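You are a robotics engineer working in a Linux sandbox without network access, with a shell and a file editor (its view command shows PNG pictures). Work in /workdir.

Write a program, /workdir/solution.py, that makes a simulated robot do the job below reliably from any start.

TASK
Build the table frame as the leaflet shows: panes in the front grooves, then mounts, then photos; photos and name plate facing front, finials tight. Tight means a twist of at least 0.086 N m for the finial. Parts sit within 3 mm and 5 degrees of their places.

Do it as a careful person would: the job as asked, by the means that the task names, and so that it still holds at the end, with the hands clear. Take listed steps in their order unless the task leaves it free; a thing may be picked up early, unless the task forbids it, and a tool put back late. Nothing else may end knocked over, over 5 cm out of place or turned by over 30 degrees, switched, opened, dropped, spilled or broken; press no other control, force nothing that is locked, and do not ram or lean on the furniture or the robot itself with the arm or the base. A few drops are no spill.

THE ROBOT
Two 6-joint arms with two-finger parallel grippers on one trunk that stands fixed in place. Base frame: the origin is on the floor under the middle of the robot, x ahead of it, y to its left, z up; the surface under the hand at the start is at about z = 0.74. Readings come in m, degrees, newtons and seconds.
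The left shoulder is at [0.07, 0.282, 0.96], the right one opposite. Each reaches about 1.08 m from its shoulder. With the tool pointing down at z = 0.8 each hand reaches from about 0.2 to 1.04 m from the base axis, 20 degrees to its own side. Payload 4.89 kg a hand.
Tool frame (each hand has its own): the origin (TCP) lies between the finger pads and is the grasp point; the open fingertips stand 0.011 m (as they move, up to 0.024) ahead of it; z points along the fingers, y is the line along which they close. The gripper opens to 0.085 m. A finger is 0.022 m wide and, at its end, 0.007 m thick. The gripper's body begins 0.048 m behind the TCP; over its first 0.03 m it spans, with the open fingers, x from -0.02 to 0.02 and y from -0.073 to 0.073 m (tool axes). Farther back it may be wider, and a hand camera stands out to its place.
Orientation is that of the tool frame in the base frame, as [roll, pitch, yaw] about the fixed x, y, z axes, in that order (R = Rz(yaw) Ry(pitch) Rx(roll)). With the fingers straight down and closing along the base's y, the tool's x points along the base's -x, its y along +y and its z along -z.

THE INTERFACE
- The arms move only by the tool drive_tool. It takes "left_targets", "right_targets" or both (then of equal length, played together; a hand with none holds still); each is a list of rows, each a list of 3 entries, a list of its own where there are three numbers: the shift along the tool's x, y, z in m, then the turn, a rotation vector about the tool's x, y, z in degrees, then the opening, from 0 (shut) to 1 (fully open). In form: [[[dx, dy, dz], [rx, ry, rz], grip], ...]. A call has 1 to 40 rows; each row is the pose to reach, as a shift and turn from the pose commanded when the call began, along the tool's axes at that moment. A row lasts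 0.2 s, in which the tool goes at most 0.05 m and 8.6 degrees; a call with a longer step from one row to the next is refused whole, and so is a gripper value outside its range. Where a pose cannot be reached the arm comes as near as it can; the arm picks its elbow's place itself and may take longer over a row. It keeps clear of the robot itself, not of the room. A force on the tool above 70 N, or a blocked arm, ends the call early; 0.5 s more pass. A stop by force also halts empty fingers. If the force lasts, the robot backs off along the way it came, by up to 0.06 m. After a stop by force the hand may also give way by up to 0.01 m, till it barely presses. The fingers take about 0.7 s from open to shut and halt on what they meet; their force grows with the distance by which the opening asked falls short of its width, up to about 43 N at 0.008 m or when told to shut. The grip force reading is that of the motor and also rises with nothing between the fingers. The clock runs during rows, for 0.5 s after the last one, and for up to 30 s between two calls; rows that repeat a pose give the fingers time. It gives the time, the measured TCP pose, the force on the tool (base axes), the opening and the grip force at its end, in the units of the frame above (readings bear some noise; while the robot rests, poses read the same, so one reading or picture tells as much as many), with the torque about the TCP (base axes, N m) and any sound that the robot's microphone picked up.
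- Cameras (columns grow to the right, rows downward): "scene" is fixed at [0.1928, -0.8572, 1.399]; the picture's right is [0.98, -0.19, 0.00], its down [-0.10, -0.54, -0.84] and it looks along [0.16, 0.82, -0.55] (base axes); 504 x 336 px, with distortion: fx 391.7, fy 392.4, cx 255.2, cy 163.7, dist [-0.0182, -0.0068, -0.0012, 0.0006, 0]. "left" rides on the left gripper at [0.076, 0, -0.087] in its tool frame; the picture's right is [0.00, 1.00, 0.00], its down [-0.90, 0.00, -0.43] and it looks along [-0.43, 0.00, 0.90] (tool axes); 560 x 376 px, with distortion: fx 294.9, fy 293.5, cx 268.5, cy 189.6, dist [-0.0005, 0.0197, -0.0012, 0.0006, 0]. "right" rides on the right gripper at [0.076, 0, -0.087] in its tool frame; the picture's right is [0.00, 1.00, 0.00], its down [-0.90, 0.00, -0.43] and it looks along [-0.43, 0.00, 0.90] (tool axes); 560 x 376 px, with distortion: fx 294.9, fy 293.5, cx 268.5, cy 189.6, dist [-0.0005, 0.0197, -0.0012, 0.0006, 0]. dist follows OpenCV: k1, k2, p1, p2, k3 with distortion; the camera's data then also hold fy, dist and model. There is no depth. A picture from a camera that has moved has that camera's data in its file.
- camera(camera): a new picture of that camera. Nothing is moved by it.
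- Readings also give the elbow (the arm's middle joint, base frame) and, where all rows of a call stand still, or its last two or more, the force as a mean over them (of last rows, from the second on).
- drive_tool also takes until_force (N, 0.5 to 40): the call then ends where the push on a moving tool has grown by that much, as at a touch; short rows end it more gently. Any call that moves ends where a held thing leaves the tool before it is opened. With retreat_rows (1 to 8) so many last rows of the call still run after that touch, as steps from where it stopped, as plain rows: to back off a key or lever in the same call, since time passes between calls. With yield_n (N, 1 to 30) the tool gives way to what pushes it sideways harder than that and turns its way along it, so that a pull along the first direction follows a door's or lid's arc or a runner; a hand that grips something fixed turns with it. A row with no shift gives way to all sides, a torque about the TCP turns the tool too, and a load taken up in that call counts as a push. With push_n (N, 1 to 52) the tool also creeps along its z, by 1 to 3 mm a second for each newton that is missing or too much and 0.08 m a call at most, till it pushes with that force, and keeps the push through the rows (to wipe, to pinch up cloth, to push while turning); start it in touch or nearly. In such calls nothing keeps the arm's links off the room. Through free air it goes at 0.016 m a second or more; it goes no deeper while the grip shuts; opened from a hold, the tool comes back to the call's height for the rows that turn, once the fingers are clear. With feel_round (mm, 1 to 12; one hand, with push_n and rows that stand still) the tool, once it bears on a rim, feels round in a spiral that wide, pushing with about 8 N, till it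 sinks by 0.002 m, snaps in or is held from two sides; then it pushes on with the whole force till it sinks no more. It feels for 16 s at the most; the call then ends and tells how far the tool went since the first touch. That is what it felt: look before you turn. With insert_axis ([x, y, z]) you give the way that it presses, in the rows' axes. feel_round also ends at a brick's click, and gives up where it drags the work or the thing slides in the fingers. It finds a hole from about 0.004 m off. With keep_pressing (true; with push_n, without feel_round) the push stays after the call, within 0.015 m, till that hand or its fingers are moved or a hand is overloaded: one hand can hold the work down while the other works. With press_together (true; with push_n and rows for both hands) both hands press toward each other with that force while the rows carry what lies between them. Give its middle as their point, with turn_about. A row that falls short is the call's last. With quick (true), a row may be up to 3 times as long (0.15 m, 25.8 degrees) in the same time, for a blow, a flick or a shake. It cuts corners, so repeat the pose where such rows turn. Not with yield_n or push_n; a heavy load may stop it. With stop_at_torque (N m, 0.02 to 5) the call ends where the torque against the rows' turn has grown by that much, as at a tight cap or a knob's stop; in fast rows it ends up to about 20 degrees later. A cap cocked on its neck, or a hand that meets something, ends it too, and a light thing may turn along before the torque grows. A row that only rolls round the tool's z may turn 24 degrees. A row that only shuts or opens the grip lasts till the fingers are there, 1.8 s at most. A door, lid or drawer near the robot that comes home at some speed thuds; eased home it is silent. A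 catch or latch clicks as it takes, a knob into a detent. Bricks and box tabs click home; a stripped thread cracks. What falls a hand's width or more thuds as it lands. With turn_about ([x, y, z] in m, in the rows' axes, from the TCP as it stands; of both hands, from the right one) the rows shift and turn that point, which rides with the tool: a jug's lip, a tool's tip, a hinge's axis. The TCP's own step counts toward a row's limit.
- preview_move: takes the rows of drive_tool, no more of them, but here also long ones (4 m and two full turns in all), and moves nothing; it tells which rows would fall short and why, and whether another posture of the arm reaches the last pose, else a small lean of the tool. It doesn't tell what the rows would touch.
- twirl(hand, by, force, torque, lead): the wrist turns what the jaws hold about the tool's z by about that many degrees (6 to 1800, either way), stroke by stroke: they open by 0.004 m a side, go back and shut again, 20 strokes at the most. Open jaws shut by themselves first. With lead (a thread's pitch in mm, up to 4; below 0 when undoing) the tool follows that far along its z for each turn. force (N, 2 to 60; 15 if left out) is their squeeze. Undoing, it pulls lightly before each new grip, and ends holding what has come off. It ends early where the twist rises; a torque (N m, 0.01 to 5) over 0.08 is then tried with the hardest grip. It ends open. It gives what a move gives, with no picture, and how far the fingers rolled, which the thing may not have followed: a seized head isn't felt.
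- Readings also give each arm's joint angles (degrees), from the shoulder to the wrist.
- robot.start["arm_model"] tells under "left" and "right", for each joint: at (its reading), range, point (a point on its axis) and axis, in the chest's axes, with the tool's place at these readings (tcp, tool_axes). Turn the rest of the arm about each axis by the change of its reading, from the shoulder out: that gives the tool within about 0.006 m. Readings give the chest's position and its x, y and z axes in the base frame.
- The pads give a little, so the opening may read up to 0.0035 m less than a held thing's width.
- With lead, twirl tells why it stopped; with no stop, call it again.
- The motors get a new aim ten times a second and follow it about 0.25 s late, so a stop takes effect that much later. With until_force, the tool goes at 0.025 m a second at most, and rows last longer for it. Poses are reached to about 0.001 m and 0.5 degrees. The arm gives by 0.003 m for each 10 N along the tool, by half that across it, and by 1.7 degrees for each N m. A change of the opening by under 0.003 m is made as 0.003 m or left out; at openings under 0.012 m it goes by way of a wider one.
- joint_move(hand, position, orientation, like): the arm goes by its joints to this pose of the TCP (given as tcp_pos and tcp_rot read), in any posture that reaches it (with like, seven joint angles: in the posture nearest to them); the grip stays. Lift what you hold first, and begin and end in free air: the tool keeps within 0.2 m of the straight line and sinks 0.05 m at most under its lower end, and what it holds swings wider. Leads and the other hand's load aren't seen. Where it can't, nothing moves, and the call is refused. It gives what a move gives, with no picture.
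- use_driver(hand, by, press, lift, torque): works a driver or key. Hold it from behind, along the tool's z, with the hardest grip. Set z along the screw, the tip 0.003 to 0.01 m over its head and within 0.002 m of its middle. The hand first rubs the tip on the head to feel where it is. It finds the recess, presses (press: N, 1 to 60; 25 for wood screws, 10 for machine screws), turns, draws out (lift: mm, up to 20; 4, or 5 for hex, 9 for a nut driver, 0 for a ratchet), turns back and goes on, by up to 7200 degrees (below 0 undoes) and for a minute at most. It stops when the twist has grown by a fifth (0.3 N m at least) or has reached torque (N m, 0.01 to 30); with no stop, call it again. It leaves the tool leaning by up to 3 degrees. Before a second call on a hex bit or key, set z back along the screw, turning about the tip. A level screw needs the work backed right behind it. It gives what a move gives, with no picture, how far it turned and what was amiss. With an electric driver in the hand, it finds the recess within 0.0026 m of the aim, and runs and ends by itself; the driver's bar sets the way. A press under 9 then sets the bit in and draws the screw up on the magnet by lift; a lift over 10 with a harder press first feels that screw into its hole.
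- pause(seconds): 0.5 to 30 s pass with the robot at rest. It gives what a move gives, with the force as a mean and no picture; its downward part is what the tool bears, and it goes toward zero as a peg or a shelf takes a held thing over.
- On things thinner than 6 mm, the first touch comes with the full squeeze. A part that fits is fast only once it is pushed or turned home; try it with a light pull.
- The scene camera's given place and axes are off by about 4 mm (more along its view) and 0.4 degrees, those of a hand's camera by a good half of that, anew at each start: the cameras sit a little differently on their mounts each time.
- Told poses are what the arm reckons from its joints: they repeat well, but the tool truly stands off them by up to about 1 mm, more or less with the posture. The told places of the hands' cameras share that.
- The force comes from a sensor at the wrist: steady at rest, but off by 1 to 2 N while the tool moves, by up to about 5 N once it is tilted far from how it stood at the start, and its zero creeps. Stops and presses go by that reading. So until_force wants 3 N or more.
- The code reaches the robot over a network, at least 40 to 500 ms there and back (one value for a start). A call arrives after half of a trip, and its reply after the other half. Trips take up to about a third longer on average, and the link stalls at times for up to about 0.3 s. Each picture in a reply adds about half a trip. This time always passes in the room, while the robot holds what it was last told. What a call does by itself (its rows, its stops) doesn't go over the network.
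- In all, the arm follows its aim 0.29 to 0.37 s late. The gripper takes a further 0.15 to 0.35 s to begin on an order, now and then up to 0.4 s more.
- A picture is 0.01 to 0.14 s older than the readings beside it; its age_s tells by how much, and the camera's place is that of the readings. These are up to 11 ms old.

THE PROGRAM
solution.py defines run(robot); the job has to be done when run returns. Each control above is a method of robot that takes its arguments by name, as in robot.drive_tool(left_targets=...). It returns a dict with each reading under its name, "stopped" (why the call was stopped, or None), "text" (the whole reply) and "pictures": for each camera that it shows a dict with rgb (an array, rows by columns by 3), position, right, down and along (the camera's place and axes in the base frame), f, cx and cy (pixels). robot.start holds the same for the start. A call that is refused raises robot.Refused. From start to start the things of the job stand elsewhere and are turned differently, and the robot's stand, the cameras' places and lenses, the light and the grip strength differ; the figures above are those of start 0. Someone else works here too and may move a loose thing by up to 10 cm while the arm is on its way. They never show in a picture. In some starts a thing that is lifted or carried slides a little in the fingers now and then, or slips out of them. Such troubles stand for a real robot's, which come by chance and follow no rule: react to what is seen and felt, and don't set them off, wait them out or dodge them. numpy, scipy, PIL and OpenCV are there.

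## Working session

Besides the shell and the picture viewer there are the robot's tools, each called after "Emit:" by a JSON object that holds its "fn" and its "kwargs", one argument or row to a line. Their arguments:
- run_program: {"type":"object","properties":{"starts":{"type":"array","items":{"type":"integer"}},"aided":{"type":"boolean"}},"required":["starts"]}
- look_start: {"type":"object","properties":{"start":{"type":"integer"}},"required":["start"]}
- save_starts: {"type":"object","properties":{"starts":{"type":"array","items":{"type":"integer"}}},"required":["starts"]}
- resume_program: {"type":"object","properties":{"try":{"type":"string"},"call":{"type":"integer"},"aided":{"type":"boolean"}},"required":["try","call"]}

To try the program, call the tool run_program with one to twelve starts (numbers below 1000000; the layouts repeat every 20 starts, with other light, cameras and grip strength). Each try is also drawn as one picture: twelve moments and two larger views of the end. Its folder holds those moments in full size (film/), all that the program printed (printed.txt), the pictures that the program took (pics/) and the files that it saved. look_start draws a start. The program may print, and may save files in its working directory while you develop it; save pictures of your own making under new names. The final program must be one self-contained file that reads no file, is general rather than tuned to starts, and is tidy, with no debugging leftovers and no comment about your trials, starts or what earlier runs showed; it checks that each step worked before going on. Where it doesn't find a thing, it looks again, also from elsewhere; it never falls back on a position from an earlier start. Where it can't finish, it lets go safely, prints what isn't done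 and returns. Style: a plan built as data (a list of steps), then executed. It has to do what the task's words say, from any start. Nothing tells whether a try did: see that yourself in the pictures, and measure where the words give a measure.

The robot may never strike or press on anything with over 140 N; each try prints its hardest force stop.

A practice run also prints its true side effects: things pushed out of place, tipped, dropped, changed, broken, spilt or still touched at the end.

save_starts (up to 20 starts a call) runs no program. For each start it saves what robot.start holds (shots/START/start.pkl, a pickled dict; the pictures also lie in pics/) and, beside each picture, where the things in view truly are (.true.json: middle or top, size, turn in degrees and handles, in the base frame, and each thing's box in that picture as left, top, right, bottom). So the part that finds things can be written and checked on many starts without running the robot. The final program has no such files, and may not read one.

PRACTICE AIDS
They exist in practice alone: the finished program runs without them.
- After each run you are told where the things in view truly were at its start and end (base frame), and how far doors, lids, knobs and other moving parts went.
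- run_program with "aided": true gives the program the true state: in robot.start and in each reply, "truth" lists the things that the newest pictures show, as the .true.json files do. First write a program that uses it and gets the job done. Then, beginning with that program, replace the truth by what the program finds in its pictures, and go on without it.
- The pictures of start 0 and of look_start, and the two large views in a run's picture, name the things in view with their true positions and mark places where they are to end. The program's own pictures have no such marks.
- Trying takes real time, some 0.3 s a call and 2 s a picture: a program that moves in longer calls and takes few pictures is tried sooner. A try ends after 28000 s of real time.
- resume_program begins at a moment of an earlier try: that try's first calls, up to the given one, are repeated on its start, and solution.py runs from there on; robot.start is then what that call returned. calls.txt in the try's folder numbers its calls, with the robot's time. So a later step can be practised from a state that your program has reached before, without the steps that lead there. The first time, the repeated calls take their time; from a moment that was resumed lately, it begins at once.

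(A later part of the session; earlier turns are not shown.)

```bash
cd /workdir && cat src/e_cell.py src/f_handle.py
```

```text
# ---------------------------------------------------------------- the bench (mm from the middle of the base's top)

LOOKOUTS = [(0.40, 0.08), (0.30, 0.25), (0.52, 0.25)]
BASE_VIEWS = [(-60, 30, 280, 0, -10), (0, 130, 280, -90, 0), (-160, 120, 280, -35, 15)]
SIDE_VIEWS = [(-230, 250, 320, 10, 5), (-230, 400, 320, -10, 5), (-100, 420, 320, -20, 0),
              (10, 350, 320, 0, -5), (-100, 250, 320, 20, 0)]
FRONT_VIEWS = [(-130, 250, 280, -90, -5), (-230, 170, 270, -30, -5), (-190, 50, 280, 0, -20)]
ROUND_VIEWS = [(0, 0, 360, 0, -22), (-130, -100, 360, 20, -8), (-130, 100, 360, -30, -8), (10, 150, 360, -90, -5),
               (90, 60, 360, -90, -18), (70, -90, 360, -70, -28)]
SEARCH_PLACES = [(-100, 0), (-100, 300), (-100, -300), (60, 0), (60, 330), (60, -330)]
CLEAR = POST_HEIGHT + RAIL_HEIGHT + FINIAL_HEIGHT + 15
MAT, TABLE, BACK_OF_MAT = -BASE_HEIGHT, -BASE_HEIGHT - 12, 150


class Cell:
    """The robot, the base of the frame, and the parts: loose ones, fallen ones not yet found, and those built in."""

    def __init__(self, robot):
        self.robot, self.readings = robot, robot.start
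        self.arms = {1: Arm(self, "left"), -1: Arm(self, "right")}
        self.base, self.fixtures, self.first_pictures = None, [], []
        self.loose, self.fallen, self.built, self.failed_grips = [], [], {}, []

    def at(self, x=0.0, y=0.0, z=0.0, yaw=0.0):
        """A pose given in millimetres and degrees from the middle of the base's top."""
        return self.base.pose @ Pose(mm(x, y, z), turn(EZ, yaw))

    def hand_at(self, x, y, z, yaw=0.0, lean=0.0):
        return self.at(x, y, z) @ Pose(R=pointing(yaw, lean))

    def offset(self, pose):
        """Where a pose is from the middle of the base's top, in millimetres."""
        return self.base.pose.inverse()(pose.p) / MM

    def level(self, z):
        return self.base.pose.p[2] + z * MM

    def arm_for(self, pose):
        return self.arms[1 if self.offset(pose)[1] > 0 else -1]

    @property
    def laden(self):
        """The arm that holds something, or None."""
        return next((arm for arm in self.arms.values() if arm.load), None)

    @property
    def frame(self):
        return [self.base, *self.built.values()]

    @property
    def known(self):
        return self.frame + self.fixtures + self.loose

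    def obstacles(self, but=None):
        """Points on all that a hand has to keep off. What stands behind the mat counts as a wall."""
        wall = self.base.pose(np.mgrid[BACK_OF_MAT + 15:BACK_OF_MAT + 16, -500:501:12, MAT:130:12].reshape(3, -1).T * MM)
        return cKDTree(np.vstack([wall] + [body.bulk for body in self.known if body is not but]))

    def spots(self, x_range, y_range, spacing, z=MAT):
        return self.base.pose(level_grid(mm(*x_range), mm(*sorted(y_range)), z * MM, spacing))

    def viewing_hand(self, arm, x, y, z, yaw, lean):
        """The hand's pose for this place of the camera, given as for the left arm and mirrored for the right."""
        hand = self.hand_at(x, y * arm.side, z, yaw * arm.side, lean)
        return hand.shifted(-hand.R @ CAMERA.p)

    def view(self, arm, *viewpoint):
        arm.go(self.viewing_hand(arm, *viewpoint))
        return arm.look()

    def park(self, arm):
        home = Pose((0.42, 0.45 * arm.side, 1.122), pointing(-45 * arm.side))
        if not arm.tool.near(home, 5, 5):
            arm.go(home)

    def tour(self, views, x=0.0, y=0.0):
        """The pictures of each arm from those of these views, counted from (x, y), that it can reach."""
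        pictures = {side: [] for side in self.arms}
        for side, arm in self.arms.items():
            for dx, dy, *rest in views if y * side > -130 else []:
                viewpoint = x + dx, y * side + dy, *rest
                if arm.posture(self.viewing_hand(arm, *viewpoint)).in_reach:
                    self.park(arm.other)
                    arm.opening = FULL_OPENING
                    with contextlib.suppress(Trouble):
                        pictures[side].append(self.view(arm, *viewpoint))
        return pictures

    def find_base(self):
        """Look from one place after another, till what is seen has the base's shape from all round."""
        R = pointing(0, -20)
        for (x, y), arm in itertools.product(LOOKOUTS, self.arms.values()):
            arm.mount.pose, arm.other.mount.pose = Pose(), Pose()
            self.park(arm.other)
            arm.go(Pose((x, y * arm.side, 1.24) - R @ CAMERA.p, R))
            pose = find_board([arm.look()], 80, 360, 0.78)
            if pose:
                self.base = Body("base", base_shape(), pose)
                pictures = self.tour(BASE_VIEWS + SIDE_VIEWS)
                self.first_pictures = pictures[1] + pictures[-1]
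                if all(pictures.values()) and calibrate([self.base], self.first_pictures) > 0.6:
                    return pictures
        raise Missing("the base of the frame is nowhere to be seen")

    def side_parts(self, pictures):
        found = []
        for side in pictures:
            spots = self.spots((-200, BACK_OF_MAT), (170 * side, 470 * side), 2.5)
            for finder in (find_posts, find_sheets):
                found += finder(pictures[side], spots, self.base.pose.R)
        return found

    def front_parts(self, pictures):
        pictures = pictures[1] + pictures[-1]
        found = find_finials(pictures, self.spots((-280, -50), (-330, 330), 2), self.frame)
        if ("rail", 0) not in self.built:
            found += find_rail(pictures, self.level(MAT), self.frame)
        return found + find_plate(pictures, self.spots((-270, -50), (-120, 120), 2), self.base.pose.R)

    def note(self, found):
        """Take what was found in place of what was known of these kinds."""
        kinds = {part.name for _, part in found}
        self.loose = [part for part in self.loose if part.name not in kinds] + [part for _, part in found]
        print("  found", [(p.name[:6], round(s, 2), *np.round(self.offset(p.pose)[:2]).astype(int).tolist(), int(p.pose.tilt)) for s, p in found])  #D

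    def survey(self):
        """Find the base, fit the cameras to it, and find the parts and what they stand in."""
        pictures = self.find_base()
        self.note(self.side_parts({side: pictures[side][len(BASE_VIEWS):] for side in pictures}))
        calibrate([self.base] + self.loose, self.first_pictures)
        pictures = self.tour(FRONT_VIEWS)
        self.first_pictures += pictures[1] + pictures[-1]
        self.note(self.front_parts(pictures))
        self.fixtures = [Body("jig", jig_shape(), self.base.pose)]
        self.fixtures += [Body("holder", holder_shape(part.name), part.pose)
                          for part in self.loose if part.name not in ("rail", "finial")]

    def lose(self, part, pose):
        """Note that a part is out of hand and has to be found again; it was last at this pose."""
        for arm in self.arms.values():
            if arm.load is part:
                arm.load = None
        self.loose = [other for other in self.loose if other is not part]
        part.pose = pose
        self.fallen.append(part)

    def seek(self, part, seat=None):
        """Look all round the place where a part was last. If found, it joins the loose parts; returns whether it was."""
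        x, y, _ = self.offset(Pose(part.middle))
        pictures = self.tour(ROUND_VIEWS, np.clip(x, -100, 60), np.clip(y, -420, 420))
        pictures = pictures[1] + pictures[-1]
        print("  VIEWS", repr(part.name), [p.call for p in pictures])  #D
        fit(pictures, self.frame + self.loose, {picture.slack: spread(0.5, 0.05) for picture in pictures})
        found = self.find_upright(part, pictures, seat) or self.find_stray(part.name, pictures, x, y)
        if found:
            ways = [Pose()] if part.name.endswith(("post", "finial")) else ways_round(part.name)
            part.pose = min((found.pose @ way for way in ways), key=lambda pose: np.linalg.norm(part.pose.step_to(pose)[3:]))
            part.astray = not part.pose.near(part.home, 2.5, 3)
            print("  sought", part.name, self.offset(part.pose), pp(part.pose)[3:], part.astray)  #D
            self.loose.append(part)
        return bool(found)

    def find_upright(self, part, pictures, seat):
        """The part, if it has fallen straight down: into its seat, or back to where it came from."""
        guesses = [(part.home, grid(x=(3, 1), y=(8, 1), pitch=(4, 0.5)))]
        if seat and np.linalg.norm((part.pose.p - seat.p)[:2]) < 30 * MM:
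            guesses.insert(0, (seat, grid()))
        for guess, sideways in guesses:
            found = Part(part.name, guess)
            share = settle(found, pictures, spread(1, 1.5), self.known, [*misfits(part.name), (sideways, 0.05)])
            print("  guess", round(share, 2), st(guess.step_to(found.pose)))  #D
            if share > 0.6 and guess.step_to(found.pose)[2] > -2 * MM and not lacks_brass(pictures, found):
                return found
        return None

    def find_stray(self, kind, pictures, x, y):
        if kind != "finial":
            low, high = self.at(x - 250, y - 280, TABLE - 4).p, self.at(min(x + 250, 280), y + 280, 290).p
            part = locate(kind, pictures, self.first_pictures, low, high, self.known)
            return part and levelled(part, [self.level(z) for z in (MAT, TABLE, 0)])
        found = []
        for z in (MAT, TABLE, 0, POST_HEIGHT + RAIL_HEIGHT, POST_HEIGHT + STUD):
            x_range = (-45, 45) if z >= 0 else (-260, BACK_OF_MAT)
            found += find_finials(pictures, self.spots(x_range, (y - 260, y + 260), 2, z), self.frame)
        known = np.array([body.pose.p for body in self.known])
        print("  finials", [(round(s, 2), *np.round(self.offset(p.pose)).astype(int).tolist(), int(p.pose.tilt)) for s, p in distinct(found)])  #D
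        new = [finial for _, finial in distinct(found) if cdist(known, [finial.pose.p]).min() > 12 * MM]
        return min(new, key=lambda finial: np.linalg.norm(self.offset(finial.pose)[:2] - (x, y)), default=None)

    def nearest(self, kind, pose):
        """The loose part of this kind to use at a pose, one that is astray before all others.
        If none is known, it is looked for where such parts stand, and then all over the bench."""
        def at_hand():
            parts = [part for part in self.loose if part.name == kind]
            return min(parts, key=lambda part: (not part.astray, np.linalg.norm(part.pose.p - pose.p)), default=None)

        in_front = kind in ("rail", "finial", "name plate")
        finder, usual = (self.front_parts, FRONT_VIEWS) if in_front else (self.side_parts, SIDE_VIEWS)
        for views in (usual, FRONT_VIEWS + SIDE_VIEWS):
            if not at_hand():
                self.note(finder(self.tour(views)))
        if at_hand() or any(self.seek(Part(kind, self.at(x, y, MAT))) for x, y in SEARCH_PLACES):
            return at_hand()
        raise Missing(f"no {kind} is to be seen")


# ---------------------------------------------------------------- taking parts

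Grip = namedtuple("Grip", "hand opening width")
Grip.__doc__ = """The hand's pose in a part's axes, how far it opens for it and how wide the part is there (mm)."""


def usual_grip(kind, arm, facing=0):
    """The grip in which a part is built in; facing is the yaw of its seat."""
    R = pointing(-90 * arm.side - facing)
    if kind.endswith("post"):
        return Grip(Pose(mm(0, 0, POST_HEIGHT - 8), R), 38, POST_DEPTH)
    if kind == "rail":
        return Grip(Pose(mm(0, 0, 2 + fingertip(RAIL_WIDTH)), R), 36, RAIL_WIDTH)
    if kind == "finial":
        return Grip(Pose(mm(0, 0, 6 - FINIAL_WAIST + fingertip(FINIAL_WIDTH)), R), 34, FINIAL_WIDTH)
    if kind == "name plate":
        return Grip(backed(Pose(mm(0, 0, 16), pointing(0, 22)), fingertip(PLATE_WIDTH)), FULL_OPENING, PLATE_WIDTH)
    depth = 24 if kind.endswith("photo") else 17
    return Grip(Pose(mm(0, 0, SHEET_HEIGHT + fingertip(3) - depth), R), 20, SIZES[kind][0])


def alike(kind):
    """The ways round in which a part is the same."""
    return ways_round(kind)[:{"mount": 4, "pane": 4, "rail": 4, "double post": 2}.get(kind, 1)]


def usual_grips(kind, arm, facing, ways):
    """The usual grip for each of these ways round, and those near it that will do as well."""
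    usual, shifts = usual_grip(kind, arm, facing), [Pose()]
    if kind == "rail":
        shifts = [Pose(mm(0, y, 25 * np.sin(lean * DEG)), turn(EY, -lean)) for lean in (0, 4, 8) for y in (0, 15, -15)]
    elif kind == "name plate":
        shifts.append(Pose(mm(0, 0, 17), turn(EY, -SLOT_LEAN)) @ Pose(mm(0, 0, -16)))
    return [usual._replace(hand=way @ shift @ usual.hand) for shift in shifts for way in ways]


def inspect(cell, arm, part):
    """Look at a loose part closely from two sides, since it may have been moved."""
    cell.park(arm.other)
    arm.opening = FULL_OPENING
    x, y, _ = cell.offset(part.pose)
    top = cell.offset(Pose(part.pose(part.shape.points).max(axis=0)))[2]
    pictures = []
    for back, yaw in ((30, -45), (0, -90)):
        hand = cell.hand_at(min(x - back, -110) if top < 20 else x - back, y, top + 75, yaw * arm.side)
        arm.go(hand, 0 if pictures else cell.level(CLEAR + 30))
        pictures.append(arm.look())
    before = part.pose  #D
    if part.name == "finial":
        share, seen = settle_finial(pictures, cell.at(x, y, MAT).p)
        part.pose = seen.pose
    else:
        share = refine(part, pictures, cell.frame, yaw=2 if part.name == "rail" else 6)
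    print("  inspect", part.name, round(share, 2), cell.offset(part.pose), st(before.step_to(part.pose)))  #D
    if share < 0.45:
        cell.loose = [other for other in cell.loose if other.name != part.name]
        raise Trouble(f"the {part.name} is no longer where it was")
    part.home = part.pose


def roomy_grip(cell, arms, part, grips, enough=3.0):
    """The first of the grips, and the arm for it, with enough room (mm) on the way in; else the roomiest."""
    obstacles = cell.obstacles(but=part if part.name == "finial" else None)
    floor = min(cell.level(MAT), part.bulk[:, 2].min()) - 2 * MM
    most, best = 0.5, None
    for grip, arm in itertools.product(grips, arms):
        hand, room = part.pose @ grip.hand, enough
        if hand.R[2, 2] > -0.45 or any(hand.near(failed, 8, 12) for failed in cell.failed_grips):
            continue
        for back, up in ((0, 0), (12, 0), (25, 0), (50, 0), (50, 30), (50, 60), (50, 100)):
            room = min(room, arm.room(backed(hand, back).shifted(mm(0, 0, up)), grip.opening, obstacles, floor))
            if room <= most:
                break
        else:
            most, best = room, (arm, grip)
            if room == enough:
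                break
    if not best:
        raise Missing(f"the {part.name} lies where the fingers cannot get at it")
    print("  room", round(most, 1), best[0].name, pp(best[1].hand), best[1][1:], (part.pose @ best[1].hand).R[:, 2])  #D
    return best


def take(cell, arm, part, grip, height=0.0):
    """Come in along the fingers and grip the part; it then lies square between the pads."""
    hand, arm.opening = part.pose @ grip.hand, grip.opening
    arm.go(backed(hand, 50), height)
    stopped = arm.move(hand, step=10, until_force=8)
    if stopped and not arm.tool.near(hand, 3, 3):
        raise Trouble(f"the fingers met something on the way to the {part.name}")
    arm.grip(0)
    print("  take", part.name, round(arm.width, 1), st(hand.step_to(arm.tool)), arm.reading("ft_force"), arm.reading("grip_force"))  #D
    arm.least_width = 0.4 * grip.width
    if arm.width < max(grip.width - 3.5, arm.least_width):
        raise Trouble(f"the fingers did not get hold of the {part.name}")
    held, pads = arm.tool.inverse() @ part.pose, Pose(mm(0, 0, fingertip(grip.width) - 8))
    across = np.abs(held.R[1]).argmax()
    held = pads @ Pose(R=swing(held.R[:, across] * np.sign(held.R[1, across]), EY)) @ pads.inverse() @ held
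    gripped = grip.hand.p if grip.width == BORDER else mm(0, 0, SIZES[part.name][2] / 2)
    arm.load, arm.held, arm.drift = part, held.shifted(-EY * held(gripped)[1]), Pose()
    cell.loose = [other for other in cell.loose if other is not part]


def pick_up(cell, arms, part, grips):
    """Take a part by the first of these grips that has room, and lift it. Returns the arm."""
    arm, grip = roomy_grip(cell, arms, part, grips)
    cell.park(arm.other)
    hand = part.pose @ grip.hand
    try:
        take(cell, arm, part, grip, cell.level(CLEAR + 70) if part.astray else 0)
    except Trouble:
        cell.failed_grips += [hand] if part.astray or part.name == "finial" else []
        cell.lose(part, part.pose)
        raise
    if part.astray:
        arm.look(); cell.robot.camera(camera="scene"); print("  gripped", REC.n)  #D
        arm.shift(z=80, step=5, until_force=25)
        arm.look(); print("  lifted", REC.n, arm.width, arm.reading("ft_force"), st(hand.step_to(arm.tool)))  #D
    else:
        arm.move(backed(arm.aim, 60) if part.name == "rail" else arm.aim.shifted(mm(0, 0, 40)), step=10)
    return arm


def fetch(cell, kind, seat):
    """Get a part of this kind into a hand, in its usual grip. Returns the arm."""
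    facing = 180 * (seat.R[:, 0] @ cell.base.pose.R[:, 0] < 0)
    if cell.laden:
        return regrip(cell, cell.laden, facing)
    part = cell.nearest(kind, seat)
    arm = cell.arm_for(part.pose)
    if not part.astray:
        inspect(cell, arm, part)
        with contextlib.suppress(Missing):
            return pick_up(cell, [arm], part, usual_grips(kind, arm, facing, [Pose()]))
    part.astray = True
    for hand in (arm, arm.other):
        with contextlib.suppress(Missing):
            return regrip(cell, pick_up(cell, [hand], part, usual_grips(kind, hand, facing, alike(kind))), facing)
    grips = border_grips(part) + all_grips(kind, lying=True)
    if lies_flat(part):
        with contextlib.suppress(Missing):
            return regrip(cell, pick_up(cell, [arm, arm.other], part, grips), facing)
        raise_sheet(cell, part)
    return regrip(cell, pick_up(cell, [arm, arm.other], part, grips), facing)


# ---------------------------------------------------------------- putting parts in

Fitting = namedtuple("Fitting", "above entry span play")
Fitting.__doc__ = """How a part goes in (mm): it is watched at the height above and engages at the height entry;
it does so up to span either side of its middle, and has to be steady within play along x and y."""
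NUDGES = [(0, 0), (0, 0), (0.5, 0), (-0.5, 0), (0, 0.8), (0, -0.8), (1, 0), (-1, 0), (0, 0), (0, 0)]


def carry(cell, arm, pose):
    """Bring the load to this pose, passing over everything."""
    lowest = arm.load_pose(arm.load.shape.points)[:, 2].min()
    clear = 25 if arm.load.name == "name plate" else CLEAR
    arm.go(arm.hand_for(pose), arm.tool.p[2] + cell.level(clear) - lowest)


def both_views(cell, arm, viewpoint):
    """Pictures of both hands, set right by the edges of the frame."""
    arm.other.opening = FULL_OPENING
    pictures = [arm.look(), cell.view(arm.other, *viewpoint)]
    slacks = {picture.slack: spread(0.7, 0.08) for picture in pictures}
    fit(pictures, cell.frame, slacks, [arm.load] if arm.load else [], reaches=(2, 1.2, 0.9))
    return pictures


def viewpoint_for(cell, arm, kind, seat):
    """From where the other hand's camera watches a part go into its seat."""
    special = {"rail": (-190, 200, 290, -45, 35), "name plate": (-120, 270, 150, -70, 35)}
    return special.get(kind, (-170, cell.offset(seat)[1] * arm.other.side + 150, 278, -40, 32))


def watch(cell, arm, viewpoint, unsure=False):
    """Measure with both cameras how the load sits in the hand; it may have slid along the pads."""
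    part = arm.load
    part.pose = arm.load_pose
    pictures = both_views(cell, arm, viewpoint)
    arm.drift = pictures[0].drift
    part.pose = arm.load_pose
    if unsure:
        search(part, pictures, arm.held.own_steps(grid(x=(20, 2), z=(20, 2), pitch=(24, 1.5))), cell.frame, blur=1.6)
    own = np.abs(arm.held.R.T)
    freedom = np.concatenate([own @ mm(1, 0.3, 1), own @ (0.15, 0.4, 0.15) * DEG * (3 if unsure else 1)])
    in_hand = (arm.drift @ arm.tool).inverse() @ part.pose
    slides = in_hand.own_steps(grid(x=(8, 1), z=(10, 1), pitch=(0 if part.name == "finial" else 6, 0.5)))
    lengthways = (grid(y=(110, 1)), 0.03) if part.name == "rail" else (grid(z=(30, 1)), 0.08)
    share = settle(part, pictures, freedom, cell.frame, [(grid(z=(12, 0.5)), 0.02), (slides, 0.08), lengthways])
    print("  watch", round(share, 2), st(arm.load_pose.step_to(part.pose)), round(arm.width, 1), REC.n)  #D
    if share < 0.42:
        raise Trouble(f"the {part.name} cannot be made out in the hand")
    arm.held = (arm.drift @ arm.tool).inverse() @ part.pose
    return pictures


def steady(arm, goal, fitting):
    """Bring the load over the goal. The arm's steps are coarser than the play, so it tries till one fits."""
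    target = arm.hand_for(goal)
    stopped = arm.move(target, step=4, until_force=4)
    for count in range(10):
        error = goal.step_to(arm.load_pose)
        skew = abs(error[5]) * fitting.span
        if stopped or (np.abs(error[:2]) / MM + (skew, 0) < fitting.play).all():
            break
        target = target.shifted(-0.7 * goal.R @ (error[:3] * (1, 1, 0)))
        wiggle = turn(EZ, 1.5 * (-1) ** count * (skew > 0.6 * fitting.play[0]))
        arm.drive([target @ Pose(mm(0, 0, -6), wiggle)] * 2 + [target.shifted(mm(0, 0, 3)), target, target])
    print("  steady", count, bool(stopped), st(goal.step_to(arm.load_pose)))  #D
    return stopped


def feel_in(cell, arm, seat, fitting):
    """Lower the load from above its seat till it has engaged; where it misses, measure anew."""
    carry(cell, arm, seat @ Pose(mm(0, 0, fitting.above)))
    for nudge in NUDGES:
        watch(cell, arm, viewpoint_for(cell, arm, arm.load.name, seat))
        arm.move(arm.hand_for(seat @ Pose(mm(*nudge, fitting.above))))
        stopped = (steady(arm, seat @ Pose(mm(*nudge, fitting.entry + 3)), fitting)
                   or arm.shift(z=-3 - min(7, fitting.entry - 2), step=1, until_force=4))
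        print("  probe", nudge, bool(stopped), st(seat.step_to(arm.load_pose)), arm.reading("ft_force"))  #D
        if not stopped:
            return
        arm.shift(z=fitting.above - height_over(arm, seat), step=5)
    raise Trouble(f"the {arm.load.name} does not go in")


def height_over(arm, seat):
    return seat.step_to(arm.load_pose)[2] / MM


def lower(arm, seat, height=0.0, force=None):
    """Go on down to this height over the seat; with a force, till the load bears on its seat."""
    arm.shift(z=height + 2 * bool(force) - height_over(arm, seat), step=5, until_force=8)
    if force:
        arm.shift(z=-5 - force / 2, step=1, until_force=force)
    short = height_over(arm, seat) - height
    print("  lower", st(seat.step_to(arm.load_pose)), arm.reading("ft_force"))  #D
    if short > 7:
        raise Trouble(f"the {arm.load.name} sticks {short:.0f} mm short of its place")


def release(cell, arm, opening, distance=60):
    """Let go and draw back. The part counts as fallen till it has been seen in its place."""
    part = arm.load
    cell.lose(part, arm.load_pose)
    arm.grip(opening)
    arm.move(backed(arm.aim, distance), step=15)
    return part


def confirm(cell, arm, part, seat):
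    """See that the part sits at its seat."""
    arm.grip(FULL_OPENING)
    pictures = both_views(cell, arm, viewpoint_for(cell, arm, part.name, seat))
    part.pose = seat
    share = settle(part, pictures, spread(1, [0.5, 0.5, 1.5]), cell.frame, misfits(part.name))
    print("  confirm", part.name, round(share, 2), st(seat.step_to(part.pose)), REC.n, cell.readings["clock"])  #D
    if share < 0.5 or not part.pose.near(seat, 2.5, 4):
        raise Trouble(f"the {part.name} does not sit right")
    cell.fallen.remove(part)
    return part
```

```bash
cd /workdir && cat src/g_recover.py src/h_steps.py src/y_plan.py src/z_run.py
```

```text
# ---------------------------------------------------------------- parts that lie askew

SHOWING_HEIGHT, LEAN_RANGE = 370, (-65, 25)


@functools.lru_cache
def all_grips(kind, lying=False):
    """Every way to grip a part over one of its edges, the surest first.

    A thin part can also be scooped: the hand is skewed against it, so one finger gets under its raised edge."""
    size, axes, grips = np.array(SIZES[kind], float), np.eye(3), []
    for (across, inward, along), sign, flip in itertools.product(itertools.permutations(range(3)), (1, -1), (1, -1)):
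        width, reach = size[across], size[along] / 2 - 13
        if width > 40:
            continue
        y, z = flip * axes[across], sign * axes[inward]
        wanted = -min(0.3 * size[along], 60) if size[along] > SHEET_HEIGHT else 0
        places = [place for place in range(-120, 121, 20) if abs(place) <= max(reach, 0)]
        depths = [depth for depth in (18, 14, 10, 7) if depth < size[inward]] or [10] + [size[inward] + 0.7] * lying
        skews = (0, 20, -20, 35, -35, 45, -45) if lying and width < 4 else (0,)
        for place, depth, slant, skew, play in itertools.product(places, depths, (0, 25, -25, 45, -45), skews, (6, 3, 2)):
            middle = size[2] / 2 * EZ + place * axes[along] + z * (depth - size[inward]) / 2
            R = np.c_[np.cross(y, z), y, z] @ turn(EY, slant) @ turn(EX, skew)
            opening = round(width / np.cos(skew * DEG) + depth * abs(np.sin(skew * DEG)) + 2 * play)
            cost = abs(place - wanted) / 40 + abs(slant) / 20 + abs(skew) / 20 - depth / 4 - play / 2
            hand = backed(Pose(middle * MM, R), fingertip(width) - depth / 2 * np.cos(skew * DEG))
            grips.append((cost, Grip(hand, opening, width)))
    return [grip for _, grip in sorted(grips, key=lambda pair: pair[0])]


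def lies_flat(part):
    return SIZES[part.name][2] == SHEET_HEIGHT and abs(part.pose.R[2, 0]) > 0.999


def border_grips(part):
    """A mount that lies flat can be pinched across its border, with one finger in its window."""
    if part.name != "mount" or not lies_flat(part):
        return []
    z, grips = -EX * np.sign(part.pose.R[2, 0]), []
    sides = [(EY, (SHEET_WIDTH - BORDER) / 2, place * EZ) for place in (0, 15, -15, 30, -30)]
    sides += [(EZ, (SHEET_HEIGHT - BORDER) / 2, place * EY) for place in (0, 12, -12)]
    for (y, distance, along), side, flip in itertools.product(sides, (1, -1), (1, -1)):
        tips = Pose((SHEET_HEIGHT / 2 * EZ + side * distance * y + along + z) * MM, np.c_[np.cross(flip * y, z), flip * y, z])
        grips.append(Grip(backed(tips, fingertip(BORDER)), BORDER + 8, BORDER))
    return grips


Push = namedtuple("Push", "cost arm hand opening ahead gap length")
Push.__doc__ = """A way to push a flat sheet of this length by the gap (mm) along ahead, from this pose of the hand."""
PUSH_FORCE, TIP_LEAN = 12, 3.6


def pushes(cell, sheet):
    """The ways to push a flat sheet against something fixed with the sides of both fingertips.
    The hand leans a little, so that the tips' leading edges meet the sheet's edge at half its height."""
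    obstacles, floor = cell.obstacles(but=sheet), sheet.middle[2] - 4 * MM
    fixed = cKDTree(np.vstack([body.bulk for body in (cell.base, *cell.fixtures)]))
    low = obstacles.data[obstacles.data[:, 2] < floor + 9 * MM]
    for axis, sign in itertools.product((1, 2), (1, -1)):
        length, width, ahead = SIZES[sheet.name][axis], SIZES[sheet.name][3 - axis], sign * sheet.pose.R[:, axis]
        edge = Pose(sheet.middle - ahead * length / 2 * MM, np.c_[ahead, np.cross(EZ, ahead), EZ])
        points = edge.inverse()(low) / MM
        points = points[(np.abs(points[:, 1]) < width / 2) & (points[:, 0] > length - 4)]
        stop = points[points[:, 0] < points[:, 0].min(initial=length + 250) + 1.5]
        if not len(stop) or fixed.query(edge(stop * MM))[0].max() > 2 * MM:
            continue
        gap, contact = max(stop[:, 0].min() - length, 0), stop[:, 1].mean()
        way = [(-3, 0, 100), (-3, 0, 50), (-3, 0, 15), *((x, 0, 0) for x in np.linspace(-3, gap, 8))]
        way += [(gap + length * (1 - np.cos(a)), 0, length * np.sin(a)) for a in np.linspace(0, np.pi / 2, 10)]
        for opening, yaw, arm in itertools.product((60, 40, 20), (0, 180), cell.arms.values()):
            aside = np.clip(contact, *np.multiply((-1, 1), (width - opening) / 2 - 5))
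            R = edge.R @ turn(EY, -TIP_LEAN) @ pointing(yaw)
            hand = backed(Pose(edge(mm(-11, aside, -0.7)), R), fingertip(opening))
            room = min(arm.room(hand.shifted(edge.R @ mm(*at)), opening, obstacles, floor - 2 * MM) for at in way)
            cost = gap + 10 * max(abs(contact - aside) - opening / 2, 0) - opening / 2 + 20 * (arm is not cell.arm_for(hand))
            if room > 1.5 and not any(hand.near(failed, 8, 12) for failed in cell.failed_grips):
                yield Push(cost, arm, hand, opening, ahead, gap, length)


def raise_sheet(cell, sheet):
    """Wedge a flat sheet, too wide for the fingers, against something fixed and walk its near edge up till it stands."""
    push = min(pushes(cell, sheet), key=lambda push: push.cost, default=None)
    if not push:
        raise Missing(f"the {sheet.name} lies where the fingers cannot get at it")
    _, arm, hand, arm.opening, ahead, gap, length = push
    print("  push", arm.name, cell.offset(hand), push[3:])  #D
    cell.park(arm.other)
    cell.failed_grips.append(hand)
    arm.go(hand.shifted(mm(0, 0, 50) - ahead * 3 * MM), cell.level(CLEAR + 70))
    cell.lose(sheet, sheet.pose)
    if arm.shift(z=-46, step=10, until_force=8) or not arm.shift(z=-8, step=0.5, until_force=3):
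        raise Trouble(f"the fingers do not come down beside the {sheet.name}")
    arm.move(arm.tool.shifted(mm(0, 0, 0.2)))
    unloaded = arm.reading("ft_force")
    print("  down", st(hand.step_to(arm.tool)), unloaded)  #D
    if not arm.move(arm.aim.shifted(ahead * (gap + 30) * MM), step=3, until_force=PUSH_FORCE):
        raise Trouble(f"nothing stops the {sheet.name}")
    print("  wedged", st(hand.step_to(arm.tool)), arm.reading("ft_force"))  #D
    shift, across = arm.tool.p - hand.p, np.cross(EZ, ahead)
    foot, reach = Pose(arm.tool.p + ahead * (length - 2) * MM, hand.R), length - 4
    for angle in (0, 0, 3, *range(6, 91, 6)):
        spoke = turn(across, angle) @ -ahead
        if arm.move(foot.shifted(spoke * reach * MM), step=5):
            arm.move(foot.shifted(spoke * reach * MM), step=5)
        force = (arm.reading("ft_force") - unloaded) @ spoke
        reach += 0.17 * (force - PUSH_FORCE)
        print("  raise", angle, round(force, 1), round(reach, 1), arm.reading("ft_force") - unloaded, (arm.tool.p - foot.p) / MM)  #D
        if angle % 30 == 0: arm.look()  #D
        if reach < length - 14:
            raise Trouble(f"the {sheet.name} slid off the fingertips")
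    arm.shift(z=8, step=1)
    arm.look()  #D
    arm.shift(z=40)
    arm.look()  #D
    pivot = Pose(sheet.middle + ahead * length / 2 * MM)
    standing = pivot @ Pose(R=turn(across, 90)) @ pivot.inverse() @ sheet.pose
    sheet.pose = standing.shifted(ahead * (shift @ ahead - 1.4 * MM) - EZ * 1.4 * MM)
    cell.fallen.remove(sheet)
    cell.loose.append(sheet)


def examine(cell, arm):
    """Show both sides of the load to the other hand's camera, to see how and which way round it is held."""
    part, ways = arm.load, ways_round(arm.load.name)
    merits = np.zeros(len(ways))
    for yaw in (-90, 90):
        cell.park(arm.other)
        arm.go(cell.hand_at(0, 0, SHOWING_HEIGHT, yaw * arm.side))
        pictures = watch(cell, arm, (-170, 150, SHOWING_HEIGHT, -40, 32), unsure=True)
        merits += [likeness(pictures, Part(part.name, part.pose @ way)) for way in ways]
    print("  examine", merits, pp(arm.held))  #D
    cell.park(arm.other)
    if merits.max() > merits[0] + 0.1:
        arm.held = arm.held @ ways[merits.argmax()]


def meeting(cell, giver, has, wanted):
    """A pose of the giving hand, which has the part in one grip, at which the other can take it by the wanted one.
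    The two hands lean toward each other, high over the frame. None if the grips do not go together."""
    taker = has.hand.inverse() @ wanted.hand
    if not 55 < taker.tilt < 133:
        return None
    own = hand_shape(round(has.width) + 12).bulk
    if min(hand_shape(wanted.opening).distance(backed(taker, back).inverse()(own)) for back in (0, 25, 50)) < 5 * MM:
        return None
    across, up = unit(EZ - taker.R[:, 2]) * giver.other.side, -unit(EZ + taker.R[:, 2])
    for yaw in (0, 25, -25):
        hand = cell.at(-40, 0, SHOWING_HEIGHT, yaw) @ Pose(R=[np.cross(across, up), across, up]) @ Pose(-taker.p / 2)
        if giver.posture(hand).in_reach and giver.other.posture(hand @ taker).in_reach:
            return hand
    return None


def hand_over(cell, giver, grips):
    """Pass the load to the other hand, by the first of these grips that the giving hand leaves free."""
    taker, part, has = giver.other, giver.load, Grip(giver.held.inverse(), 0, giver.width)
    for grip in grips:
        hand = meeting(cell, giver, has, grip)
        if hand:
            break
    else:
        raise Trouble(f"the {part.name} cannot be passed to the other hand")
    print("  hand over", pp(grip.hand), grip[1:], pp(hand))  #D
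    giver.go(hand)
    part.pose, taker.opening = giver.load_pose, grip.opening
    taker.go(backed(part.pose @ grip.hand, 130))
    taker.move(backed(part.pose @ grip.hand, 50))
    take(cell, taker, part, grip)
    taker.look(); cell.robot.camera(camera="scene")  #D
    giver.load = None
    giver.grip(min(giver.width + 12, FULL_OPENING))
    giver.move(backed(giver.aim, 130), step=15)
    cell.park(giver)
    return taker


def regrip(cell, arm, facing):
    """Pass the load from hand to hand till one of them has it in its usual grip. Returns that arm."""
    kind = arm.load.name
    examine(cell, arm)
    for _ in range(5):
        own = usual_grip(kind, arm, facing)
        for way in alike(kind):
            if (arm.held @ way).inverse().near(own.hand, 22 if kind == "rail" else 9, 13):
                arm.held, arm.load.astray = arm.held @ way, False
                return arm
        direct = usual_grips(kind, arm.other, facing, alike(kind))
        roundabout = (grip for grip in all_grips(kind) if meeting(cell, arm.other, grip, own))
        arm = hand_over(cell, arm, itertools.chain(direct, roundabout, all_grips(kind)))
    raise Trouble(f"the {kind} cannot be turned the right way")


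def upright_lean(axis):
    """The lean of the hand at which a finial stands upright, from its axis in the hand."""
    return -np.arctan2(axis[0], -axis[2]) / DEG


def finial_grips(finial):
    """Ways to grip a finial that is not on its foot. Best are those in which the hand can tip it upright."""
    axis, middle, grips = finial.pose.R[:, 2], finial.pose(mm(0, 0, FINIAL_HEIGHT / 2 - FINIAL_WAIST)), []
    heading, height = np.arctan2(axis[1], axis[0]) / DEG, np.interp(abs(axis[2]), (0, 1), (FINIAL_WIDTH, FINIAL_HEIGHT)) / 2
    for yaw, lean, roll, aside, play in itertools.product(
            heading + np.arange(0, 360, 15), (25, 15, 0, -25, -45), (0, 20, -20), (0, 4, -4), (6, 3)):
        R = pointing(yaw, lean) @ turn(EX, roll)
        endwise, wanted = abs(axis @ R[:, 1]), upright_lean(axis @ R)
        opening = round(FINIAL_WIDTH * np.sqrt(max(1 - endwise ** 2, 0)) + FINIAL_HEIGHT * endwise + 2 * play)
        depth = min((height - 1.5 - np.abs(R[2, :2]) @ (11, opening / 2 + 7.5)) / -R[2, 2], 7)
        if depth > 1 and (roll == 0 or endwise < 0.4):
            hand = backed(Pose(middle + turn(EZ, yaw)[:, 0] * aside * MM, R), fingertip(FINIAL_WIDTH) - depth)
            left = abs(wanted - np.clip(wanted, *LEAN_RANGE)) + 30 * endwise if endwise < 0.3 else 140 - 60 * endwise
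            cost = left + abs(roll) + 3 * abs(aside) - 4 * play - 2 * depth
            grips.append((cost, Grip(finial.pose.inverse() @ hand, opening, FINIAL_WIDTH)))
    return [grip for _, grip in sorted(grips, key=lambda pair: pair[0])]


def stand_up(cell, arm):
    """Set a finial down on a free spot, tipping the hand so that it comes as near upright as can be."""
    finial, axis, obstacles = arm.load, arm.held.R[:, 2], cell.obstacles()
    middle, opening = arm.held(mm(0, 0, FINIAL_HEIGHT / 2 - FINIAL_WAIST)), round(arm.width) + 12
    best = np.clip(upright_lean(axis), *LEAN_RANGE) if abs(axis[1]) < 0.3 else 0
    for lean, y, x in itertools.product((best, max(best, -55), 0), (120, 90, 150, 60, 30, 0, -30), (-115, -100, -135)):
        R = cell.base.pose.R @ pointing(90 * arm.side, lean)
        hand = Pose(cell.at(x, y * arm.side, MAT + 16).p - R @ middle, R)
        if min(arm.room(hand.shifted(mm(0, 0, up)), opening, obstacles, cell.level(MAT - 6)) for up in (0, 30, 60)) > 6:
            break
    else:
        raise Trouble("there is no room to set the finial down")
    print("  stand", upright_lean(axis), lean, pp(arm.held), cell.offset(hand))  #D
    arm.go(hand.shifted(mm(0, 0, 110)), cell.level(CLEAR + 60))
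    arm.move(hand.shifted(mm(0, 0, 10)), step=15, until_force=6)
    arm.shift(z=-22, step=1, until_force=4)
    print("  stood", cell.offset(arm.load_pose), arm.reading("ft_force"))  #D
    release(cell, arm, opening, 35)
    cell.fallen.remove(finial)
    cell.loose.append(finial)
    finial.astray = False
    arm.shift(z=100)


def stand_back(cell):
    """Open empty fingers and park both hands."""
    for arm in sorted(cell.arms.values(), key=lambda arm: arm.load is not None):
        arm.aim = arm.tool
        if not arm.load and arm.opening == 0:
            arm.grip(min(arm.width + 10, FULL_OPENING))
        arm.move(arm.aim.shifted(mm(0, 0, 40)) if arm.load else backed(arm.aim, 50), step=10)
        cell.park(arm)


def put_down(cell):
    """Set what a parked hand holds down where it came from or, failing that, right under the hand."""
    for arm in cell.arms.values():
        if arm.load:
            above = arm.hand_for(arm.load.home).shifted(mm(0, 0, CLEAR + BASE_HEIGHT))
            if above.R[2, 2] < -0.9 and arm.posture(above).in_reach:
                arm.go(above)
            arm.shift(z=-400, step=4, until_force=4)
            release(cell, arm, min(arm.width + 12, FULL_OPENING))
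            cell.park(arm)


# ---------------------------------------------------------------- the steps

TIGHT = 0.12


def post_tops(cell):
    posts = {place: part for (kind, place), part in cell.built.items() if kind.endswith("post")}
    return np.array([cell.offset(posts[place].pose @ Pose(mm(0, 0, POST_HEIGHT))) for place in sorted(posts)])


def seat_for(cell, kind, place):
    """Where a part belongs. Parts that go on the posts follow these as they were seen to stand."""
    if kind.endswith("post"):
        return cell.at(0, POST_Y[place], 0, 180 if place == len(POST_Y) - 1 else 0)
    if kind == "name plate":
        return cell.at(SLOT_X, 0, -SLOT_DEPTH)
    tops = post_tops(cell)
    if kind == "finial":
        return cell.at(*tops[place] + (0, 0, RAIL_HEIGHT + FINIAL_WAIST))
    if kind == "rail":
        slope, x = np.polyfit(tops[:, 1], tops[:, 0], 1)
        return cell.at(x, tops[:, 1].mean(), POST_HEIGHT, -np.arctan(slope) / DEG)
    (x, y, _), (dx, dy, _) = tops[place:place + 2].mean(axis=0), tops[place] - tops[place + 1]
    groove = {"pane": -1, "mount": 0}.get(kind, 1)
    return cell.at(x + groove * GROOVE_PITCH, y, 0, -np.arctan2(dx, dy) / DEG)


def set_post(cell, kind, seat):
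    arm = fetch(cell, kind, seat)
    feel_in(cell, arm, seat, Fitting(TENON + 12, TENON, 6, (0.45, 0.45)))
    lower(arm, seat, force=15)
    return confirm(cell, arm, release(cell, arm, 38), seat)


def slide_sheet(cell, kind, seat):
    """A sheet with a neighbour behind it is let go just above that one, and slides down the rest."""
    arm = fetch(cell, kind, seat)
    feel_in(cell, arm, seat, Fitting(POST_HEIGHT + STUD + 12, POST_HEIGHT, SHEET_WIDTH / 2, (0.45, 0.6)))
    if kind.endswith("photo"):
        lower(arm, seat, force=5)
    else:
        tips = arm.held.inverse()(mm((-11, 0, fingertip(3)), (11, 0, fingertip(3))))[:, 2].min() / MM
        lower(arm, seat, height=SHEET_HEIGHT - tips + 1.5)
    return confirm(cell, arm, release(cell, arm, 14), seat)


def lay_rail(cell, kind, seat):
    arm = fetch(cell, kind, seat)
    feel_in(cell, arm, seat, Fitting(STUD + 12, STUD, POST_Y[0], (0.7, 0.5)))
    lower(arm, seat, force=10)
    return confirm(cell, arm, release(cell, arm, 36), seat)


def set_plate(cell, kind, seat):
    """The slot is too close to the frame for fingers on the plate's faces, so they hold its ends."""
    arm = fetch(cell, kind, seat)
    feel_in(cell, arm, seat, Fitting(SLOT_DEPTH + 12, SLOT_DEPTH, PLATE_WIDTH / 2, (0.5, 0.4)))
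    lower(arm, seat, force=6)
    return confirm(cell, arm, release(cell, arm, FULL_OPENING), seat)


def pick_finial(cell, seat):
    """Pick up a finial: from straight above if it is on its foot and has room, else in any way, as astray."""
    finial = cell.nearest("finial", seat)
    arm = cell.arm_for(finial.pose)
    if not finial.astray:
        inspect(cell, arm, finial)
    if finial.pose.tilt < 20:
        finial.pose, usual = Pose(finial.pose.p), usual_grip("finial", arm)
        grips = [usual._replace(hand=Pose(R=turn(EZ, yaw * arm.side)) @ usual.hand) for yaw in (0, 20, -20, 45, 70, 90)]
        with contextlib.suppress(Missing):
            pick_up(cell, [arm], finial, grips)
            arm.held, finial.astray = Pose(arm.held.p, usual.hand.R.T), False
            return arm
    finial.astray = True
    return pick_up(cell, [arm, arm.other], finial, finial_grips(finial))


def fetch_finial(cell, seat):
    """Get a finial into a hand from straight above; one that lies is stood on its foot first. Returns the arm."""
    for _ in range(7):
        arm = cell.laden or pick_finial(cell, seat)
        if not arm.load.astray:
            return arm
        stand_up(cell, arm)
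    raise Trouble("the finial does not stay on its foot")


def screw_finial(cell, kind, seat):
    """Set the finial on the end of its stud and twirl it down till the twist has risen."""
    thread = STUD - RAIL_HEIGHT
    fitting = Fitting(thread + 12, thread, 0, (0.5, 0.5))
    started = [part for part in cell.loose if np.linalg.norm((part.pose.p - seat.p)[:2]) < 3 * MM]
    if started:
        arm, finial = cell.arm_for(seat), started[0]
        cell.park(arm.other)
        finial.pose = Pose([*seat.p[:2], finial.pose.p[2]], seat.R)
        take(cell, arm, finial, usual_grip(kind, arm))
    else:
        arm = fetch_finial(cell, seat)
        carry(cell, arm, seat @ Pose(mm(0, 0, fitting.above)))
        watch(cell, arm, viewpoint_for(cell, arm, kind, seat))
        cell.park(arm.other)
        steady(arm, seat @ Pose(mm(0, 0, thread + 3)), fitting)
        arm.shift(z=-12, step=1, until_force=4)
        print("  on stud", st(seat.step_to(arm.load_pose)))  #D
    finial, centred = arm.load, arm.tool
    cell.lose(finial, arm.load_pose)
    arm.opening = FINIAL_WIDTH + 9
    for _ in range(4):
        reply = arm.call("twirl", hand=arm.name, by=900, lead=1.0, torque=TIGHT)
        print("  twirl", st(centred.step_to(arm.tool)), reply["stopped"])  #D
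        arm.aim = arm.tool
        if reply["stopped"]:
            break
        arm.move(Pose([*centred.p[:2], arm.tool.p[2]], centred.R))
    if "torque" not in (reply["stopped"] or ""):
        raise Trouble("the finial does not come tight")
    arm.move(backed(arm.aim, 60), step=15)
    return confirm(cell, arm, finial, seat)


# ---------------------------------------------------------------- the plan

Step = namedtuple("Step", "action kind place")

PLAN = [
    Step(set_post, "double post", 2), Step(set_post, "end post", 3),
    Step(set_post, "double post", 1), Step(set_post, "end post", 0),
    Step(slide_sheet, "hill photo", 0), Step(slide_sheet, "boat photo", 1), Step(slide_sheet, "sunset photo", 2),
    *(Step(slide_sheet, "mount", bay) for bay in range(3)),
    *(Step(slide_sheet, "pane", bay) for bay in range(3)),
    Step(lay_rail, "rail", 0),
    *(Step(screw_finial, "finial", place) for place in (1, 0, 2, 3)),
    Step(set_plate, "name plate", 0),
]
ATTEMPTS = 12


def perform(cell, step):
    """Do one step. After a mishap the hands stand back, what has fallen is found, and the step is tried anew."""
    seat, tries_with_load = seat_for(cell, step.kind, step.place), 0
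    for attempt in range(ATTEMPTS):
        try:
            if attempt:
                stand_back(cell)
            if tries_with_load >= 3:
                put_down(cell)
            while cell.fallen:
                part = cell.fallen[0]
                found = cell.seek(part, seat)
                cell.fallen.remove(part)
                if found and step.kind != "finial" and part.pose.near(seat, 2.5, 4):
                    cell.loose.remove(part)
                    return part, seat
            return step.action(cell, step.kind, seat), seat
        except (Trouble, cell.robot.Refused) as trouble:
            print(f"{step.kind} {step.place + 1}: {trouble}")
            tries_with_load = tries_with_load + 1 if cell.laden else 0
    raise Missing(f"the {step.kind} could not be fitted in {ATTEMPTS} attempts")


def build(cell):
    for step in PLAN:
        if (step.kind, step.place) not in cell.built:
            print("STEP", step.kind, step.place, REC.n)  #D
            part, seat = perform(cell, step)
            part.pose = Pose([*part.pose.p[:2], seat.p[2]], seat.R)
            cell.built[step.kind, step.place] = part
            cell.failed_grips.clear()
            snapshot(cell, PLAN.index(step))  #D


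def run(robot):
    cell = Cell(robot)
    try:
        cell.survey()
        build(cell)
    except (Trouble, Missing, robot.Refused) as trouble:
        print(f"Stopping: {trouble}")
    for tidy_up in (stand_back, put_down) if cell.base else ():
        with contextlib.suppress(Trouble, robot.Refused):
            tidy_up(cell)
    undone = [f"{step.kind} {step.place + 1}" for step in PLAN if (step.kind, step.place) not in cell.built]
    print("Not done: " + ", ".join(undone) if undone else "The frame is built.")
```

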